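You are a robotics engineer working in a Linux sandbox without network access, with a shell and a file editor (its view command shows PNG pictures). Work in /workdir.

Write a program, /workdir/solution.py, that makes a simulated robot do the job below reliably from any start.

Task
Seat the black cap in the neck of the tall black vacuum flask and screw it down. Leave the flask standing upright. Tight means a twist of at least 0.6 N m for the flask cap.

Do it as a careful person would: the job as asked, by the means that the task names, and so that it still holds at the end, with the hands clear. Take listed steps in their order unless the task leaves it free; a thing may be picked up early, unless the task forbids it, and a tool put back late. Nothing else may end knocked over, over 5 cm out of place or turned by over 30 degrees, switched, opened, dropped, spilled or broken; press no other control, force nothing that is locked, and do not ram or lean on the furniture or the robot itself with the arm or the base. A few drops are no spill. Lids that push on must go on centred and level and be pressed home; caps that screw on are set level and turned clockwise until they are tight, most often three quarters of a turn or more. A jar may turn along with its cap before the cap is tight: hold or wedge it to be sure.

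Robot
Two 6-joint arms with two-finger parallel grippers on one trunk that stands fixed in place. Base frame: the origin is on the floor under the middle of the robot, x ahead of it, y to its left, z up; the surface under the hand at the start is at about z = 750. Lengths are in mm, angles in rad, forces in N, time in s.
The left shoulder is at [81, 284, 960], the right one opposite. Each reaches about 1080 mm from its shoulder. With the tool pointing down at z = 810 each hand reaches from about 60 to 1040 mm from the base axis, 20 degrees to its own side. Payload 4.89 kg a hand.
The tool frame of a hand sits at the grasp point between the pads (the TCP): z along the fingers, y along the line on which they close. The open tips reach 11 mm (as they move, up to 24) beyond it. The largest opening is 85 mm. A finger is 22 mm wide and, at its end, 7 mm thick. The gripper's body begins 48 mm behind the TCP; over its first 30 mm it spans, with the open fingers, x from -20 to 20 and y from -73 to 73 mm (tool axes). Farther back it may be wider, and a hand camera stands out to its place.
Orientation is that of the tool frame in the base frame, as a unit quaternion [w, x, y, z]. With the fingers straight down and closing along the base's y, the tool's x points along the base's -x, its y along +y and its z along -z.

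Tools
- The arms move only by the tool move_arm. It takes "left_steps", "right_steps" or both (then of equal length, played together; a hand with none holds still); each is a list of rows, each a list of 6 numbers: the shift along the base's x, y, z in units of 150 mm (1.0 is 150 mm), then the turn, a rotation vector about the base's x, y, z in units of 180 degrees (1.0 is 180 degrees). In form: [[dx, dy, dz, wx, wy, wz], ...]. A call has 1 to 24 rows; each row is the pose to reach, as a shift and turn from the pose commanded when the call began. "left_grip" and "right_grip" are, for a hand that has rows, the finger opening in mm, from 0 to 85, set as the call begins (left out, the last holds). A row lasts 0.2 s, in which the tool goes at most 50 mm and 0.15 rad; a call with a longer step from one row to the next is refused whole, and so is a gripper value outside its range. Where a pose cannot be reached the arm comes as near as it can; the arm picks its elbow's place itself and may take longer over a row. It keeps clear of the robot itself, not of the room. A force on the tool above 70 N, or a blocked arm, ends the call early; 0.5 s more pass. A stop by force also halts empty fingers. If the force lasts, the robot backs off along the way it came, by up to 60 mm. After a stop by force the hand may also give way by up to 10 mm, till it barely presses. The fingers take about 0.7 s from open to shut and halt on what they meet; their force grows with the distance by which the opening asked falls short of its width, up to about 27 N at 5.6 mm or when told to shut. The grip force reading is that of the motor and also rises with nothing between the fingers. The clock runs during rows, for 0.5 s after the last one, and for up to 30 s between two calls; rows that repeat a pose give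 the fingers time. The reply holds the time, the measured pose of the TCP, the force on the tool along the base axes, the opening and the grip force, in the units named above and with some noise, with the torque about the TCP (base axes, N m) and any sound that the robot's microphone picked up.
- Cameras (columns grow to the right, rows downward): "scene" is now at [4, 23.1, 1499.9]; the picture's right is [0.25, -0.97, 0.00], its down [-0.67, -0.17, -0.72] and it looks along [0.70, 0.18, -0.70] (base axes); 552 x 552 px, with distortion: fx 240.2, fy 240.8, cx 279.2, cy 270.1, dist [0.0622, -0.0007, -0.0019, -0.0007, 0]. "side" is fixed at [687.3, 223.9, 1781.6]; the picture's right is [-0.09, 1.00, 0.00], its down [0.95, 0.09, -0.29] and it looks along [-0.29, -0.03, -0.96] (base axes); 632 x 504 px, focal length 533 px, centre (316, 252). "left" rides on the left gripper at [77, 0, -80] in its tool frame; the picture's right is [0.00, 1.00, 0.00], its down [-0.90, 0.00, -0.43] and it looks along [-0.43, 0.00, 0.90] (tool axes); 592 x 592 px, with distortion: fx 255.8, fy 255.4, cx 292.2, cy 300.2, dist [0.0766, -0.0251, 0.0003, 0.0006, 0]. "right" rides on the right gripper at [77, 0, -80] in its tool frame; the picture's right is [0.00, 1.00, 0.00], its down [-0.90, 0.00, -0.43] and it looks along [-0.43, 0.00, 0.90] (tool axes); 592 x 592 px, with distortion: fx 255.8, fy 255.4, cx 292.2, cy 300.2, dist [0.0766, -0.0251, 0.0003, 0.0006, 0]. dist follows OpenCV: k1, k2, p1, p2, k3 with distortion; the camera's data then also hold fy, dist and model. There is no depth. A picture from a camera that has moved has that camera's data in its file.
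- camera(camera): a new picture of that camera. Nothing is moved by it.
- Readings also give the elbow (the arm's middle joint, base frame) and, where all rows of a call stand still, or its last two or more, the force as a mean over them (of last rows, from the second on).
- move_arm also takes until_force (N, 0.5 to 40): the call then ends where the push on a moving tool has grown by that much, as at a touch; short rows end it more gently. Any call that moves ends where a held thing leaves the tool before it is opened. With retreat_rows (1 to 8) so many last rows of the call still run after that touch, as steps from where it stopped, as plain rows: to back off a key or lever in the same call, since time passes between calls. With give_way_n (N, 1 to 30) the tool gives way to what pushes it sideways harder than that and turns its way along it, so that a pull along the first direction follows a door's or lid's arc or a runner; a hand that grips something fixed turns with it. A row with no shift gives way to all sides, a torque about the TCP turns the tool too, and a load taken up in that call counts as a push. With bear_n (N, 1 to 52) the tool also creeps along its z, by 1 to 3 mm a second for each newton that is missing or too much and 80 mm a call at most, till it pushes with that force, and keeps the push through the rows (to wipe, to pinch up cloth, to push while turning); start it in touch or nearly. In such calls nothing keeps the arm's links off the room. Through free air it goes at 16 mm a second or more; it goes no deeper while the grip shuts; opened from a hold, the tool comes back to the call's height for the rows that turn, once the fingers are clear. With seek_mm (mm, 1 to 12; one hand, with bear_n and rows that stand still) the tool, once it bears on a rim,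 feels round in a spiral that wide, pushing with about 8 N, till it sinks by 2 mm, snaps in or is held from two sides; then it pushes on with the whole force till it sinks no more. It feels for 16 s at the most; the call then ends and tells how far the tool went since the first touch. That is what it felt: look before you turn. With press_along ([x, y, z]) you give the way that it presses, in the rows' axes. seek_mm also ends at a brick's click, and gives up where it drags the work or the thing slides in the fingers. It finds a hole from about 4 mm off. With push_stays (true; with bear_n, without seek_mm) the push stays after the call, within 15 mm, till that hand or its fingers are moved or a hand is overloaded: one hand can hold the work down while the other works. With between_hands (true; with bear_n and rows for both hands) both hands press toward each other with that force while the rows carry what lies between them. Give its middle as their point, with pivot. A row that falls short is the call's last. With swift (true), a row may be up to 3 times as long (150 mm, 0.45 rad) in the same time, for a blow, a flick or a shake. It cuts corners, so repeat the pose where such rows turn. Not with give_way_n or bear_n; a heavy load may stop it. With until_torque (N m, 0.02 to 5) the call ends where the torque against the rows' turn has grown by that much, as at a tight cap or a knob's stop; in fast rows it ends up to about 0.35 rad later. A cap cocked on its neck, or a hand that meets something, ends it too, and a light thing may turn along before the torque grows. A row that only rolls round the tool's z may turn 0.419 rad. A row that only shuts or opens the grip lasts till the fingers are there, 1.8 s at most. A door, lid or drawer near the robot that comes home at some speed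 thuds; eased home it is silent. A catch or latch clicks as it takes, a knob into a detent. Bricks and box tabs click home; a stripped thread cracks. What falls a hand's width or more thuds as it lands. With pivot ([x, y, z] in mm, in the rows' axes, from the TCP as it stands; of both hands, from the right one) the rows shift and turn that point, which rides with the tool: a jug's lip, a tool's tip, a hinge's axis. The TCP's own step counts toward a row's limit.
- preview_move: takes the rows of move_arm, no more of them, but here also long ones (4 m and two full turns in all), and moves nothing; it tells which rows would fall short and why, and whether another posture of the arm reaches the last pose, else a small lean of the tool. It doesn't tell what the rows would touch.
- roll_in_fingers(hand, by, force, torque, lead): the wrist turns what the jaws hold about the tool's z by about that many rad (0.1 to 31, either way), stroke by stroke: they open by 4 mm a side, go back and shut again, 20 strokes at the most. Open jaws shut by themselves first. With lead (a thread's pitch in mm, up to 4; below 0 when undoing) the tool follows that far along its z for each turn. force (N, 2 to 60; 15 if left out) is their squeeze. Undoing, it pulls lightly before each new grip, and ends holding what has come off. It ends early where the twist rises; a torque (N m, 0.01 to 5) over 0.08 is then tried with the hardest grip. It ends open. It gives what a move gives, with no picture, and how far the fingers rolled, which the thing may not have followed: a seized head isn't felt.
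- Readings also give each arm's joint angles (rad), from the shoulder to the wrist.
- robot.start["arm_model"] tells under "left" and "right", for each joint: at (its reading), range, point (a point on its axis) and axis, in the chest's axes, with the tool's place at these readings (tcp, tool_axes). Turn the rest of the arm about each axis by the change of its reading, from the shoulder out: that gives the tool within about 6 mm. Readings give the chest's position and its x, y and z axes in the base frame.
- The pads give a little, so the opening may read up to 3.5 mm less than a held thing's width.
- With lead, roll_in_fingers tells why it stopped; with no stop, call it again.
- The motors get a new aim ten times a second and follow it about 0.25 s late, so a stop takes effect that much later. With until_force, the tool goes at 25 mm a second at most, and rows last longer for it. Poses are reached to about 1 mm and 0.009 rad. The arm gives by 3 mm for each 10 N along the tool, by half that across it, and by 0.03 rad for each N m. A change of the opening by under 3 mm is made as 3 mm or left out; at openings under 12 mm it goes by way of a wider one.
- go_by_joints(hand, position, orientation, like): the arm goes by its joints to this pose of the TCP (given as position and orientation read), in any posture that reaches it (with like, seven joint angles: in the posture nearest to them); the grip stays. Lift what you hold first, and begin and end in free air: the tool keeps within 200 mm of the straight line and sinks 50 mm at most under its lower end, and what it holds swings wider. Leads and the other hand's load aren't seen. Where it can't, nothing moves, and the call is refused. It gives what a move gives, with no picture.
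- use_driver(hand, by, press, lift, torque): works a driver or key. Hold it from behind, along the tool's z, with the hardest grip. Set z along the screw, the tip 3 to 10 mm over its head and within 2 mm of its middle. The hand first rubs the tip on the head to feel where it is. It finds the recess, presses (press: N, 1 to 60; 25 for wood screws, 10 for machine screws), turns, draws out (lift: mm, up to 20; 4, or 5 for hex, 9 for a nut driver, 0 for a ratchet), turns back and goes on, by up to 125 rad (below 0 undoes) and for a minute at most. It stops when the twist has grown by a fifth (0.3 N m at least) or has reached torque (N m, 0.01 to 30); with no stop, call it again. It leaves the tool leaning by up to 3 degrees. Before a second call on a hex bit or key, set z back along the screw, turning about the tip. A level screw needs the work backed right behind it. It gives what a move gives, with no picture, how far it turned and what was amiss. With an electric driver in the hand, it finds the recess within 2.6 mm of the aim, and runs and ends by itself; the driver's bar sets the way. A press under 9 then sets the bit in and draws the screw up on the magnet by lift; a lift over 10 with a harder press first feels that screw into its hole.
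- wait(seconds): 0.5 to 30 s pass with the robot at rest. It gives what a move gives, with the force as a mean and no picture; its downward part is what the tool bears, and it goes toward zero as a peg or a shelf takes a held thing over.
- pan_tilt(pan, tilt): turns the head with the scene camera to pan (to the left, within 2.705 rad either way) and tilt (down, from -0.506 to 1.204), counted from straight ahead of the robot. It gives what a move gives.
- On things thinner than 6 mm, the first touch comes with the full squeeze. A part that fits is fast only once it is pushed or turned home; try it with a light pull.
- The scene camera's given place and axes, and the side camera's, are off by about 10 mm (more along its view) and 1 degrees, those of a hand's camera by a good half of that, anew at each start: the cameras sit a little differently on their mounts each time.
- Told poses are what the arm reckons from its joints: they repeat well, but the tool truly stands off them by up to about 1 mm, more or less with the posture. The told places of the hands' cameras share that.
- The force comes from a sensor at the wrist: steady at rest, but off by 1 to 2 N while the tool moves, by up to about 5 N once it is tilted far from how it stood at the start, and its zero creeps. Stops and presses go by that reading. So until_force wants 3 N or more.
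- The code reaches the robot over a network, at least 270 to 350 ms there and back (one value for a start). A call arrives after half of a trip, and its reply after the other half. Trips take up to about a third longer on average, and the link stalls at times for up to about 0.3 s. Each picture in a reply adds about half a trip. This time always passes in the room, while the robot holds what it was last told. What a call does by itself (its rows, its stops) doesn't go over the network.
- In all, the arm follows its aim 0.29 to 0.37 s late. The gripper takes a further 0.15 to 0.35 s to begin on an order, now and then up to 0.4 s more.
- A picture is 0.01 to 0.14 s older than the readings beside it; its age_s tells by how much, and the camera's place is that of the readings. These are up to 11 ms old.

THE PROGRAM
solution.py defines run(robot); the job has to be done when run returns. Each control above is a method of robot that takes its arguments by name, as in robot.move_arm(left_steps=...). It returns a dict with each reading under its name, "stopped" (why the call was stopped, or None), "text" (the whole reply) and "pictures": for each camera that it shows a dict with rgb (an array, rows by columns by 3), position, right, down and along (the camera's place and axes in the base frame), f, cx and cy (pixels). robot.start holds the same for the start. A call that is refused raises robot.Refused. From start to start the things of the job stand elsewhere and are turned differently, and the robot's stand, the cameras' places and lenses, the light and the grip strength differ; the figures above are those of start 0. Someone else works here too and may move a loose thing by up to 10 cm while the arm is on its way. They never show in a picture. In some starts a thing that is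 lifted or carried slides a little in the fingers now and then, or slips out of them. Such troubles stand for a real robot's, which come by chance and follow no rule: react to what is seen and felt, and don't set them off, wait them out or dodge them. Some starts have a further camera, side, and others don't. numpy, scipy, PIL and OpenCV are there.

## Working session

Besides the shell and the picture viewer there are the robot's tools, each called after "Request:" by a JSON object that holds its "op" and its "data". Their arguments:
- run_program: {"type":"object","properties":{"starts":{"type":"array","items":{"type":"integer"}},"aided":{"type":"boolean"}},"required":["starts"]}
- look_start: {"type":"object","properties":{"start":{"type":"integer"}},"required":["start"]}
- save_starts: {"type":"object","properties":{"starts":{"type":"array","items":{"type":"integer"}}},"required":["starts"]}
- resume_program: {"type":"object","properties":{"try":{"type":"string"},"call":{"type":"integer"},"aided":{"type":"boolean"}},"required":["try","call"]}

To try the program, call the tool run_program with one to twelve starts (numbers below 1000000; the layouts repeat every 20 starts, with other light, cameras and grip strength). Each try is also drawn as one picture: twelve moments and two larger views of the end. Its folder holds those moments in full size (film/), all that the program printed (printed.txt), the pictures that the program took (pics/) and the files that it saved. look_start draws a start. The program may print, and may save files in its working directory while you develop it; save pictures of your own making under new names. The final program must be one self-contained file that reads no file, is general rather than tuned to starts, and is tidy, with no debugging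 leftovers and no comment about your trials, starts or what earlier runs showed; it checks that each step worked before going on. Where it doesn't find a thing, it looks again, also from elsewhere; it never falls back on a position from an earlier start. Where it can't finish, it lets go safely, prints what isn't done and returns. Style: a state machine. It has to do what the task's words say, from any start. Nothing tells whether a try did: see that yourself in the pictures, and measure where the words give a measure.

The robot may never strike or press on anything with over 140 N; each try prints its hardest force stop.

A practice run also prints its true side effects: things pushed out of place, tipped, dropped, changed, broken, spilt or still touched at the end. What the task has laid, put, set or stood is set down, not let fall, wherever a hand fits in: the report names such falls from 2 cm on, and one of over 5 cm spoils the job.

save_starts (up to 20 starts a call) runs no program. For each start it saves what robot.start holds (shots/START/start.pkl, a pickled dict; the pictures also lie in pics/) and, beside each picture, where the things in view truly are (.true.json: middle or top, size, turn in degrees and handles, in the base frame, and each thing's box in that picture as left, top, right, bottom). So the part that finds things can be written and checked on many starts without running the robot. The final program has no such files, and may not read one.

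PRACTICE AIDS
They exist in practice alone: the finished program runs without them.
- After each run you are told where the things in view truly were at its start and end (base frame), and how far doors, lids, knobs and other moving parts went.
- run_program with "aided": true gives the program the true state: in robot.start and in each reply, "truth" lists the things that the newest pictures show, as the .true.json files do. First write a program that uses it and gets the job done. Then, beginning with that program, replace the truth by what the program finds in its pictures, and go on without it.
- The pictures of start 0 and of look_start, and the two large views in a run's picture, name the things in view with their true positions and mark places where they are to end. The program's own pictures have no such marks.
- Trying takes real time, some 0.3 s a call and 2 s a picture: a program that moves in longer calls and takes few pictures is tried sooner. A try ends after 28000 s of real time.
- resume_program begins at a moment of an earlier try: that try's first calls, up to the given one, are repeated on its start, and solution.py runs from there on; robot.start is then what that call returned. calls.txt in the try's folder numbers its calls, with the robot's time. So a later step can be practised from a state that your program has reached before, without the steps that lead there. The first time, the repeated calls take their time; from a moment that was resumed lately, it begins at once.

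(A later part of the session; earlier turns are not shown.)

```bash
cd /workdir; ls; ls src dev runs; cat src/00_head.py; cat src/10_arm.py
```

```text
dev
pics
runs
shots
solution.py
src
start0
dev:
base.py
kin.py
vis.py

runs:
002_start12
003_start0
004_start0
005_start0
006_start0
007_start0
008_start0
009_start0
010_start0

src:
00_head.py
10_arm.py
"""Screw the black cap onto the vacuum flask.

One hand fetches the cap, lowers it over the neck and turns it; the other hand
holds the flask down by its shoulder meanwhile. Lengths are in mm, angles in
rad, forces in N and twists in N m; places are in the base frame.
"""
from collections import namedtuple

import cv2
import numpy as np
from numpy.linalg import norm
from scipy.optimize import least_squares
from scipy.spatial.distance import cdist
from scipy.spatial.transform import Rotation

DESK_Z = 750.0
UP = np.array([0.0, 0.0, 1.0])

# The two parts as outlines of revolution: (radius, height above their foot).
FLASK_OUTLINE = np.array([(44, 0), (44, 229), (40.7, 251), (31, 265), (26, 269), (26, 295)], float)
CAP_OUTLINE = np.array([(31, 0), (31, 27), (25, 36), (11.5, 46)], float)
FLASK_HEIGHT = 295.0
MOUTH_RADIUS = 21.5
CAP_WIDTH = 62.0
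RIM_Z = DESK_Z + FLASK_HEIGHT
SEAT_DEPTH = 17.5       # the cap sinks this far over the neck before the thread bears
THREAD_LEAD = 4.0

GRIP_HEIGHT = 26.0      # TCP above the held cap's lower edge
HOLD_ENTRY_Z = RIM_Z - 29.0     # the holding pads pass beside the flask's shoulder here
TRAVEL_Z = RIM_Z + 90.0
OPEN = 85.0

Pose = namedtuple("Pose", "p R")


class Trouble(Exception):
    """A step did not work; the text tells what was seen or felt."""


# ---------------------------------------------------------------- geometry

def turn(rotvec):
    return Rotation.from_rotvec(rotvec).as_matrix()


def rotvec_between(R0, R1):
    return Rotation.from_matrix(R1 @ R0.T).as_rotvec()


def tool_axes(yaw, lean=0.0):
    """Fingers down, then tipped by lean toward the heading yaw, closing level."""
    return turn(yaw * UP) @ turn([0, -lean, 0]) @ np.diag([-1.0, 1.0, -1.0])


def at_height(place, z):
    return np.array([place[0], place[1], z], float)


def shifted(pose, by):
    return Pose(pose.p + by, pose.R)


def line(start, goal, step, angle_step=0.13):
    """The poses of a straight move, the start left out."""
    shift, spin = goal.p - start.p, rotvec_between(start.R, goal.R)
    count = max(1, int(np.ceil(max(norm(shift) / step, norm(spin) / angle_step))))
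    return [Pose(start.p + shift * k, turn(spin * k) @ start.R)
            for k in np.arange(1, count + 1) / count]


def capsule(a, b, radius, count):
    """A row of balls (x, y, z, radius) from a to b."""
    k = np.linspace(0, 1, count)[:, None]
    return np.column_stack([a + k * (b - a), np.full(count, float(radius))])


def gap(balls, others):
    return (cdist(balls[:, :3], others[:, :3]) - balls[:, 3:] - others[:, 3]).min()


def flask_balls(place):
    return np.vstack([capsule(at_height(place, DESK_Z), at_height(place, RIM_Z - 55), 45, 12),
                      capsule(at_height(place, RIM_Z - 20), at_height(place, RIM_Z - 5), 30, 2)])


class ArmModel:
    """Closed-form kinematics and a ball model of one arm, sized from arm_model."""

    def __init__(self, name, model, chest):
        points, axes = np.array(model["point"]) + chest, np.array(model["axis"])
        across = axes[1]
        self.side = 1 if name == "left" else -1
        self.base = points[0]
        self.upper = norm(np.cross(points[3] - points[0], across))
        self.fore = norm(np.cross(points[4] - points[3], across))
        self.offset = abs((points[5] - points[0]) @ across)
        self.wrist = abs((points[6] - points[5]) @ axes[5])
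        self.tool = abs((np.array(model["tcp"]) + chest - points[5]) @ axes[6])
        self.low, self.high = np.delete(np.array(model["range"]), 2, axis=0).T
        self.low = np.maximum(self.low + 0.08, [-9, -9, 0.3, -9, 0.4, -2.85])
        self.high = np.minimum(self.high - 0.08, [9, 9, 9, 9, np.pi - 0.4, 2.85])

    def joints(self, pose, strict=True):
        """Joint angles for a pose; None if it is out of comfortable reach."""
        x, z = pose.R[:, 0], pose.R[:, 2]
        d = pose.p - self.tool * z - self.base
        reach = max(np.hypot(d[0], d[1]), self.offset)
        heading = np.arctan2(d[1], d[0]) + self.side * np.arcsin(self.offset / reach)
        out = np.array([np.cos(heading), np.sin(heading), 0.0])
        bend = np.arccos(np.clip(self.side * (z[0] * out[1] - z[1] * out[0]), -1, 1))
        pitch = np.arctan2(-z @ out, -z[2])
        w = np.cos(pitch) * out - np.sin(pitch) * UP
        r, h = d @ out - self.wrist * np.cos(pitch), d[2] + self.wrist * np.sin(pitch)
        cosine = (r * r + h * h - self.upper ** 2 - self.fore ** 2) / (2 * self.upper * self.fore)
        elbow = np.arccos(np.clip(cosine, -1, 1))
        lift = np.arctan2(r, h) - np.arctan2(self.fore * np.sin(elbow),
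                                             self.upper + self.fore * np.cos(elbow))
        roll = -self.side * np.arctan2(w @ pose.R[:, 1], -w @ x)
        q = np.array([-self.side * heading, lift, elbow, lift + elbow - pitch, bend, roll])
        return None if strict and (np.any(q < self.low) or np.any(q > self.high)) else q

    def frames(self, q):
        """The inward direction, the elbow, the first wrist joint, the wrist's middle, the pose."""
        heading, pitch = -self.side * q[0], q[1] + q[2] - q[3]
        out = np.array([np.cos(heading), np.sin(heading), 0.0])
        inward = self.side * np.array([out[1], -out[0], 0.0])
        elbow = self.base + self.upper * (np.sin(q[1]) * out + np.cos(q[1]) * UP)
        knuckle = elbow + self.fore * (np.sin(q[1] + q[2]) * out + np.cos(q[1] + q[2]) * UP)
        w = np.cos(pitch) * out - np.sin(pitch) * UP
        middle = knuckle + self.offset * inward + self.wrist * w
        z = np.cos(q[4]) * inward - np.sin(q[4]) * (np.cos(pitch) * UP + np.sin(pitch) * out)
        x = -np.cos(q[5]) * w + self.side * np.sin(q[5]) * np.cross(z, w)
        R = np.column_stack([x, np.cross(z, x), z])
        return inward, elbow, knuckle, middle, Pose(middle + self.tool * z, R)

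    def pose(self, q):
        return self.frames(q)[-1]

    def parts(self, q):
        """Balls round the long links, round the wrist and round the hand with its camera."""
        inward, elbow, knuckle, middle, (p, R) = self.frames(q)
        x, y, z = R.T
        inner = self.offset * inward
        links = [capsule(self.base - 150 * UP, self.base, 62, 3),
                 capsule(self.base + inner, elbow + inner, 58, 8),
                 capsule(elbow + inner, elbow, 60, 3),
                 capsule(elbow + 7 * inward, knuckle + 7 * inward, 40, 12)]
        wrist = [capsule(knuckle - 13 * inward, knuckle + inner, 42, 6),
                 capsule(knuckle + inner, middle, 42, 4),
                 capsule(middle - 20 * z, middle + 40 * z, 42, 3)]
        hand = [capsule(middle + 70 * z, p - 110 * z, 41, 4),
                capsule(p - 72 * z - 50 * y, p - 72 * z + 50 * y, 24, 5),
                capsule(p - 40 * z + 55 * y, p + 2 * z + 46 * y, 13, 3),
                capsule(p - 40 * z - 55 * y, p + 2 * z - 46 * y, 13, 3),
                capsule(p + 45 * x - 115 * z, p + 82 * x - 92 * z, 30, 2)]
        return np.vstack(links), np.vstack(wrist), np.vstack(hand)

    def balls(self, q):
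        return np.vstack(self.parts(q))


class Room:
    """What an arm has to keep clear of: some balls, the desk, and whatever may
    stand behind or beside the stretch of desk on which the two parts were seen."""

    def __init__(self, places, *obstacles):
        places = np.array([place[:2] for place in places])
        self.far = places[:, 0].max() + 130
        self.left = max(places[:, 1].max() + 230, 420)
        self.right = min(places[:, 1].min() - 230, -600)
        self.obstacles = np.vstack(obstacles)

    def clearance(self, model, q):
        links, wrist, hand = model.parts(q)
        balls = np.vstack([links[3:], wrist, hand])
        x, y, z, r = balls.T
        behind = np.maximum(self.far - x, z - (DESK_Z + 330)) - r
        beside = np.maximum.reduce([np.minimum(self.left - y, y - self.right),
                                    z - (DESK_Z + 490), 250 - x]) - r
        above = np.where(r > 15, z - r - DESK_Z, np.inf)
        itself = min(gap(hand, links), gap(wrist, links[:11])) + 15
        return min(behind.min(), beside.min(), above.min(), itself, gap(balls, self.obstacles))

    def least_clearance(self, model, poses):
        """The least clearance over some poses; -inf if one is out of reach."""
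        joints = [model.joints(pose) for pose in poses]
        if any(q is None for q in joints):
            return -np.inf
        return min(self.clearance(model, q) for q in joints)
```

```bash
cd /workdir; cat dev/base.py; cat dev/vis.py; cat solution.py | sed -n '1,400p' | tail -120; nproc; free -g
```

```text
import numpy as np, cv2, pickle
from scipy.spatial.transform import Rotation as Rot
np.set_printoptions(precision=2,suppress=True,linewidth=200)
def q2R(q): return Rot.from_quat([q[1],q[2],q[3],q[0]]).as_matrix()
def Rz(a): return Rot.from_rotvec([0,0,a]).as_matrix()
def Ry(a): return Rot.from_rotvec([0,a,0]).as_matrix()
DOWN=np.diag([-1.,1,-1])
def pose(yaw,pitch=0.): return Rz(yaw)@Ry(-pitch)@DOWN
class B:
    def __init__(s,robot):
        s.r=robot; s.last=robot.start; s.n=0
        s.cmd={h:(np.array(s.last[h+'_position']),q2R(s.last[h+'_orientation'])) for h in('left','right')}
    def take(s,r,tag='',verbose=False):
        s.last=r
        print('--',tag,'t',r['time_s'],'stopped',r['stopped'],list(r.get('pictures',{})))
        if verbose: print(r['text'])
        return r
    def show(s,h):
        r=s.last
        print('   ',h,r[h+'_position'],r[h+'_orientation'],'F',r[h+'_contact_force'],'T',r[h+'_wrist_torque'],'w',r[h+'_grip_width'],'gf',r[h+'_grip_force'],'q',r[h+'_joint angles'])
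    def sync(s,h):
        s.cmd[h]=(np.array(s.last[h+'_position']),q2R(s.last[h+'_orientation']))
    def go(s,h,p,R=None,grip=None,step=45,astep=0.13,hold=0,verbose=False,**kw):
        while True:
            p0,R0=s.cmd[h]; R1=R0 if R is None else R
            d=np.array(p,float)-p0; w=Rot.from_matrix(R1@R0.T).as_rotvec()
            n=max(1,int(np.ceil(max(np.linalg.norm(d)/step,np.linalg.norm(w)/astep))))
            m=min(n,24-hold)
            rows=[list(np.r_[d*k/n/150,w*k/n/np.pi]) for k in range(1,m+1)]
            rows+= [rows[-1]]*hold
            a={h+'_steps':[[float(x) for x in r] for r in rows]}
            if grip is not None:a[h+'_grip']=grip
            r=s.take(s.r.move_arm(**a,**kw),'go '+h,verbose)
            s.cmd[h]=(p0+d*m/n,Rot.from_rotvec(w*m/n).as_matrix()@R0)
            s.show(h)
            if r['stopped']: s.sync(h); return r
            if m==n:return r
    def pic(s,c,name):
        r=s.r.camera(camera=c); p=r['pictures'][c]
        pickle.dump({'pic':p,'truth':r.get('truth')},open(name+'.pkl','wb'))
        return r
import numpy as np, cv2, pickle
def project(c,P):
    d=np.asarray(P,float)-c['position']
    z=d@c['along'];x=d@c['right']/z;y=d@c['down']/z
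    k1,k2,p1,p2,k3=c.get('dist',np.zeros(5))
    r2=x*x+y*y;g=1+r2*(k1+r2*(k2+r2*k3))
    return np.stack([c['f']*(x*g+2*p1*x*y+p2*(r2+2*x*x))+c['cx'],c.get('fy',c['f'])*(y*g+p1*(r2+2*y*y)+2*p2*x*y)+c['cy']],-1)
def rect(c,O,a,b,ra,rb,s,gamma=0.6,grid=10):
    A,Bv=np.meshgrid(np.arange(ra[0],ra[1],1/s),np.arange(rb[1],rb[0],-1/s))
    P=np.array(O)+A[...,None]*a+Bv[...,None]*b
    uv=project(c,P).astype(np.float32)
    im=cv2.remap(c['rgb'],uv[...,0],uv[...,1],cv2.INTER_CUBIC)
    im=(255*(im/255)**gamma).astype(np.uint8)
    if grid:
        for v in range(int(np.ceil(ra[0]/grid))*grid,int(ra[1]),grid):
            x=int((v-ra[0])*s); im[::6,x]=(255,255,0); cv2.putText(im,str(v),(x-8,12),0,0.35,(255,255,0))
        for v in range(int(np.ceil(rb[0]/grid))*grid+grid,int(rb[1]),grid):
            y=int((rb[1]-v)*s); im[y,::6]=(255,255,0); cv2.putText(im,str(v),(0,y),0,0.35,(255,255,0))
    return im
def side(c,O,ra,rb,s,**k):
    d=np.array(O,float)-c['position'];d[2]=0;d/=np.linalg.norm(d)
    return rect(c,O,np.array([d[1],-d[0],0]),np.array([0,0,1.]),ra,rb,s,**k)
def top(c,O,r,s,**k): return rect(c,O,np.array([0,-1.,0]),np.array([1.,0,0]),(-r,r),(-r,r),s,**k)
def save(n,im): cv2.imwrite(n,im[...,::-1])
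import numpy as np, cv2, pickle
from scipy.spatial.transform import Rotation as Rot
np.set_printoptions(precision=2,suppress=True,linewidth=200)
def q2R(q): return Rot.from_quat([q[1],q[2],q[3],q[0]]).as_matrix()
def Rz(a): return Rot.from_rotvec([0,0,a]).as_matrix()
def Ry(a): return Rot.from_rotvec([0,a,0]).as_matrix()
DOWN=np.diag([-1.,1,-1])
def pose(yaw,pitch=0.): return Rz(yaw)@Ry(-pitch)@DOWN
class B:
    def __init__(s,robot):
        s.r=robot; s.last=robot.start; s.n=0
        s.cmd={h:(np.array(s.last[h+'_position']),q2R(s.last[h+'_orientation'])) for h in('left','right')}
    def take(s,r,tag='',verbose=False):
        s.last=r
        print('--',tag,'t',r['time_s'],'stopped',r['stopped'],list(r.get('pictures',{})))
        if verbose: print(r['text'])
        return r
    def show(s,h):
        r=s.last
        print('   ',h,r[h+'_position'],r[h+'_orientation'],'F',r[h+'_contact_force'],'T',r[h+'_wrist_torque'],'w',r[h+'_grip_width'],'gf',r[h+'_grip_force'],'q',r[h+'_joint angles'])
    def sync(s,h):
        s.cmd[h]=(np.array(s.last[h+'_position']),q2R(s.last[h+'_orientation']))
    def go(s,h,p,R=None,grip=None,step=45,astep=0.13,hold=0,verbose=False,**kw):
        while True:
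            p0,R0=s.cmd[h]; R1=R0 if R is None else R
            d=np.array(p,float)-p0; w=Rot.from_matrix(R1@R0.T).as_rotvec()
            n=max(1,int(np.ceil(max(np.linalg.norm(d)/step,np.linalg.norm(w)/astep))))
            m=min(n,24-hold)
            rows=[list(np.r_[d*k/n/150,w*k/n/np.pi]) for k in range(1,m+1)]
            rows+= [rows[-1]]*hold
            a={h+'_steps':[[float(x) for x in r] for r in rows]}
            if grip is not None:a[h+'_grip']=grip
            r=s.take(s.r.move_arm(**a,**kw),'go '+h,verbose)
            s.cmd[h]=(p0+d*m/n,Rot.from_rotvec(w*m/n).as_matrix()@R0)
            s.show(h)
            if r['stopped']: s.sync(h); return r
            if m==n:return r
    def pic(s,c,name):
        r=s.r.camera(camera=c); p=r['pictures'][c]
        pickle.dump({'pic':p,'truth':r.get('truth')},open(name+'.pkl','wb'))
        return r
def tr(r):
    T={t['name']:t for t in r.get('truth',[])}
    f,c=T.get('vacuum flask'),T.get('flask cap')
    print('      truth',f and (f['centre'],f['yaw'],f['tilt']),c and (c['centre'],c['yaw'],c['tilt']),f and c and (c['yaw']-f['yaw'])%360-360)
    return f
def run(robot):
    robot.start.update(robot.wait(seconds=0.5))
    b=B(robot)
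    F=np.array([692,175.3,0.])
    for off,a in ((1.5,0),(1.5,90),(1.5,180),(1.5,270),(2.5,45),(2.5,135),(2.5,225),(2.5,315),(4,90),(6,200),(9,300)):
        p=F+[off*np.cos(np.radians(a)),off*np.sin(np.radians(a)),0]
        b.go('left',p+[0,0,1078],hold=2)
        b.go('left',p+[0,0,1074],hold=4);r0=b.last
        b.go('left',p+[0,0,1068],step=1.5,hold=4);r1=b.last
        dT=np.subtract(r1['left_wrist_torque'],r0['left_wrist_torque']);dF=np.subtract(r1['left_contact_force'],r0['left_contact_force'])
        r=np.array([-dT[1],dT[0]])/dF[2]*1000
        print('      truth OFFSET',off,a,'pos',np.array(r1['left_position'])-F,'dF',dF,'dT',dT,'r',r,'dir',np.degrees(np.arctan2(-r[1],-r[0]))%360)
        b.go('left',p+[0,0,1078])
    p=F+[2,2,0]
    b.go('left',p+[0,0,1074],hold=2)
    b.go('left',p+[0,0,1074],hold=2,bear_n=8,seek_mm=5,verbose=True);tr(b.last)
2
               total        used        free      shared  buff/cache   available
Mem:               3           0           3           0           0           3
Swap:              0           0           0
```

View /workdir/start0/pics/000_scene.png

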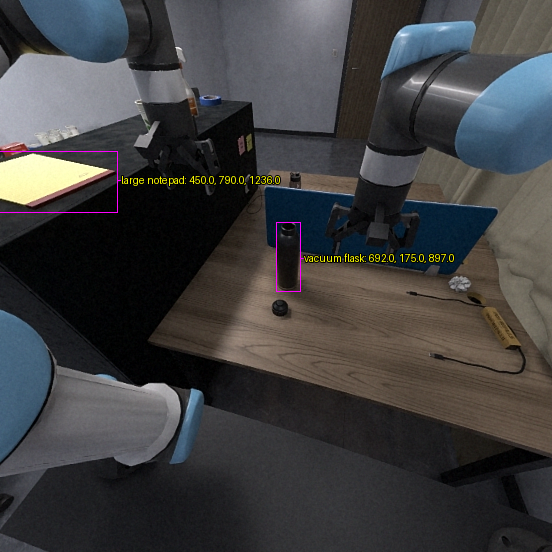

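View /workdir/start0/pics/000_left.png

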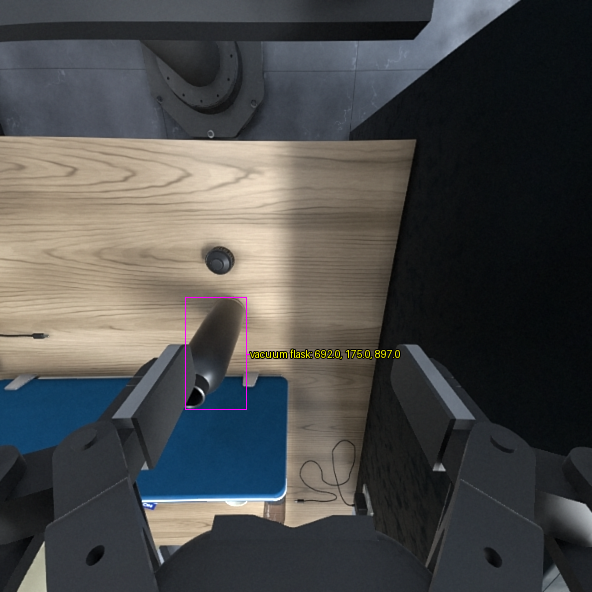

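```bash
cd /workdir; ls runs/003_start0 runs/004_start0 pics; python3 -c "
import pickle,numpy as np
for s in range(20):
    d=pickle.load(open(f'shots/{s}/start.pkl','rb'))
    print(s,d['left_position'],d['right_position'],d['chest position'],d['head pan, tilt'],d['left_orientation'],d['right_orientation'])
print(d.keys())
"; cat shots/0/pics/000_scene.true.json | head -80
```

```text
pics:

runs/003_start0:
calls.txt
cap_top1.pkl
cap_top2.pkl
cap_top3.pkl
film
film.png
fl_side0.pkl
fl_side1.pkl
fl_side2.pkl
fl_side3.pkl
fl_top1.pkl
fl_top2.pkl
pics
printed.txt
sc.pkl
sd.pkl
solution.py

runs/004_start0:
calls.txt
cap_side0.pkl
cap_side1.pkl
cap_side2.pkl
cap_side3.pkl
film
film.png
held0.pkl
held1.pkl
held2.pkl
over0.pkl
over1.pkl
pics
printed.txt
seat0.pkl
seat1.pkl
seat1l.pkl
solution.py
0 [442.8, 343.1, 1278.8] [386.1, -38.4, 1213.9] [0.1, 0.0, 959.9] [0.251, 0.77] [0.0, -0.002, 1.0, 0.0] [0.0, 0.0, 1.0, 0.0]
1 [472.5, 300.9, 1223.3] [453.4, -138.8, 1220.8] [0.0, -0.0, 960.1] [-0.007, 0.988] [0.0, 0.001, 1.0, -0.001] [0.001, 0.001, 1.0, 0.001]
2 [366.2, 128.4, 1280.3] [424.0, -213.4, 1263.4] [-0.1, 0.0, 959.9] [-0.122, 0.726] [-0.002, -0.003, 1.0, -0.002] [0.001, 0.0, 1.0, 0.0]
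3 [480.0, 288.9, 1219.5] [450.2, -149.7, 1233.7] [-0.0, -0.0, 960.0] [0.049, 0.805] [0.0, -0.001, 1.0, 0.0] [0.0, -0.001, 1.0, 0.0]
4 [436.4, 185.8, 1225.8] [443.2, -168.7, 1242.7] [-0.1, 0.1, 960.2] [-0.134, 0.813] [0.0, 0.0, 1.0, 0.0] [0.001, 0.0, 1.0, 0.0]
5 [462.2, 106.0, 1210.6] [484.9, -281.5, 1258.3] [0.0, -0.1, 959.8] [-0.201, 0.513] [0.0, 0.001, 1.0, 0.0] [0.0, 0.0, 1.0, 0.0]
6 [376.0, 96.1, 1272.9] [475.1, -298.7, 1230.8] [-0.1, 0.0, 960.1] [0.01, 0.911] [0.0, 0.0, 1.0, 0.0] [0.0, 0.001, 1.0, 0.0]
7 [508.3, 319.7, 1233.1] [382.4, -64.0, 1217.5] [-0.1, -0.1, 959.7] [0.34, 0.691] [0.0, 0.0, 1.0, 0.0] [0.001, -0.001, 1.0, 0.0]
8 [372.8, 108.6, 1271.8] [483.3, -283.7, 1184.4] [-0.0, 0.1, 960.2] [0.117, 0.88] [0.0, 0.0, 1.0, 0.0] [0.001, -0.001, 1.0, 0.0]
9 [438.9, 179.7, 1227.7] [516.6, -217.5, 1200.2] [0.0, 0.1, 959.9] [0.122, 0.826] [-0.001, 0.0, 1.0, 0.0] [0.0, 0.0, 1.0, 0.0]
10 [441.3, 174.2, 1243.5] [376.4, -91.9, 1238.0] [0.1, -0.1, 959.9] [-0.222, 0.599] [0.0, 0.0, 1.0, 0.0] [-0.002, -0.002, 1.0, -0.001]
11 [444.9, 161.7, 1225.9] [497.9, -258.7, 1245.6] [0.1, 0.1, 959.9] [0.07, 0.93] [0.0, 0.002, 1.0, 0.001] [0.0, 0.0, 1.0, 0.001]
12 [463.2, 316.6, 1177.8] [469.9, -63.9, 1186.0] [0.1, 0.0, 960.0] [0.346, 0.756] [0.0, 0.0, 1.0, 0.0] [0.0, 0.0, 1.0, 0.0]
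13 [446.9, 158.3, 1217.4] [428.5, -202.1, 1260.6] [-0.0, 0.1, 959.9] [0.03, 0.74] [-0.001, 0.0, 1.0, 0.0] [-0.001, -0.001, 1.0, 0.0]
14 [385.5, 43.4, 1262.7] [429.1, -359.8, 1261.1] [0.0, 0.1, 959.9] [-0.183, 0.784] [-0.001, 0.0, 1.0, 0.0] [0.001, 0.002, 1.0, 0.001]
15 [371.6, 113.2, 1252.1] [435.1, -188.9, 1258.7] [-0.0, 0.0, 960.1] [0.077, 0.7] [0.0, 0.0, 1.0, -0.001] [0.0, 0.0, 1.0, 0.0]
16 [453.6, 139.0, 1215.6] [565.7, -399.7, 1180.0] [-0.1, -0.0, 960.1] [-0.115, 0.808] [0.0, 0.0, 1.0, 0.0] [-0.001, 0.0, 1.0, -0.001]
17 [362.3, 137.0, 1267.1] [492.6, -267.4, 1202.4] [-0.2, -0.1, 960.1] [0.192, 0.744] [0.0, 0.001, 1.0, 0.0] [0.0, 0.0, 1.0, 0.0]
18 [429.6, 201.5, 1273.5] [364.0, -133.0, 1280.0] [0.1, -0.1, 959.9] [-0.155, 0.897] [0.001, 0.0, 1.0, 0.0] [0.0, 0.0, 1.0, 0.0]
19 [378.3, 88.1, 1222.2] [485.3, -280.8, 1185.0] [-0.1, -0.1, 960.1] [-0.206, 0.726] [0.0, 0.0, 1.0, 0.0] [0.0, 0.0, 1.0, 0.0]
dict_keys(['stopped', 'text', 'time_s', 'left_position', 'left_orientation', 'left_contact_force', 'left_wrist_torque', 'left_grip_width', 'left_grip_force', 'left_joint angles', 'left_elbow', 'right_position', 'right_orientation', 'right_contact_force', 'right_wrist_torque', 'right_grip_width', 'right_grip_force', 'right_joint angles', 'right_elbow', 'chest position', 'chest axes', 'head pan, tilt', 'pictures', 'arm_model'])
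{"time_s": 0.0, "things": [{"name": "vacuum flask", "centre": [692.0, 175.0, 897.0], "size": [88.0, 88.0, 295.0], "yaw": 32.0, "tilt": 0, "foot_top_z": [750.0, 1045.0], "box": [276, 222, 300, 291]}, {"name": "large notepad", "centre": [450.0, 790.0, 1236.0], "size": [210.0, 297.0, 8.0], "yaw": 174.0, "tilt": 0, "foot_top_z": [1232.0, 1240.0], "box": [-11, 151, 117, 212]}]}
```

```bash
cd /workdir; python3 -c "
import pickle,numpy as np,cv2
ims=[]
for n in ['003_start0/cap_top1','003_start0/cap_top2','003_start0/cap_top3','003_start0/fl_top1','003_start0/fl_top2','004_start0/held0','004_start0/over0','004_start0/over1','004_start0/seat0']:
    d=pickle.load(open(f'runs/{n}.pkl','rb'));p=d['pic']
    print(n,p['position'],p['along'],[(t['name'],t['centre']) for t in d['truth']])
    im=p['rgb'].copy();cv2.putText(im,n,(5,20),0,0.6,(255,255,0));ims.append(im)
M=np.vstack([np.hstack(ims[i:i+3]) for i in (0,3,6)])
cv2.imwrite('pics/m.png',M[...,::-1])
"
```

```text
003_start0/cap_top1 [ 494.   179.6 1079.8] [ 0.4305  0.0017 -0.9026] [('vacuum flask', [692.0, 175.0, 897.0]), ('flask cap', [550.0, 170.0, 773.0])]
003_start0/cap_top2 [473.9 169.9 959.9] [ 0.4309  0.0013 -0.9025] [('vacuum flask', [692.0, 175.0, 897.0]), ('flask cap', [550.0, 170.0, 773.0])]
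003_start0/cap_top3 [474.2 169.7 904.3] [ 0.4307  0.0014 -0.9024] [('vacuum flask', [692.0, 175.0, 897.0]), ('flask cap', [550.0, 170.0, 773.0])]
003_start0/fl_top1 [ 616.3  175.1 1229.1] [ 0.4307  0.0012 -0.9025] [('vacuum flask', [692.0, 175.0, 897.0]), ('flask cap', [550.0, 170.0, 773.0])]
003_start0/fl_top2 [ 616.3  174.9 1169.7] [ 0.4307  0.0017 -0.9025] [('vacuum flask', [692.0, 175.0, 897.0]), ('flask cap', [550.0, 170.0, 773.0])]
004_start0/held0 [473.9 170.  857.1] [ 4.308e-01  3.000e-04 -9.024e-01] [('vacuum flask', [692.0, 175.0, 897.0]), ('flask cap', [550.0, 170.0, 773.0])]
004_start0/over0 [ 643.5  116.9 1229.8] [ 0.2784  0.3249 -0.9038] [('vacuum flask', [692.0, 175.0, 897.0]), ('flask cap', [692.0, 175.0, 1145.0]), ('wide lead plug', [500.0, -369.0, 754.0])]
004_start0/over1 [ 643.8  117.  1170. ] [ 0.2781  0.3248 -0.904 ] [('vacuum flask', [692.0, 175.0, 897.0]), ('flask cap', [692.0, 175.0, 1085.0]), ('wide lead plug', [500.0, -369.0, 754.0])]
004_start0/seat0 [ 563.4   20.3 1044. ] [0.5784 0.6926 0.4309] [('vacuum flask', [692.0, 175.0, 897.0]), ('flask cap', [692.0, 174.0, 1085.0])]
```

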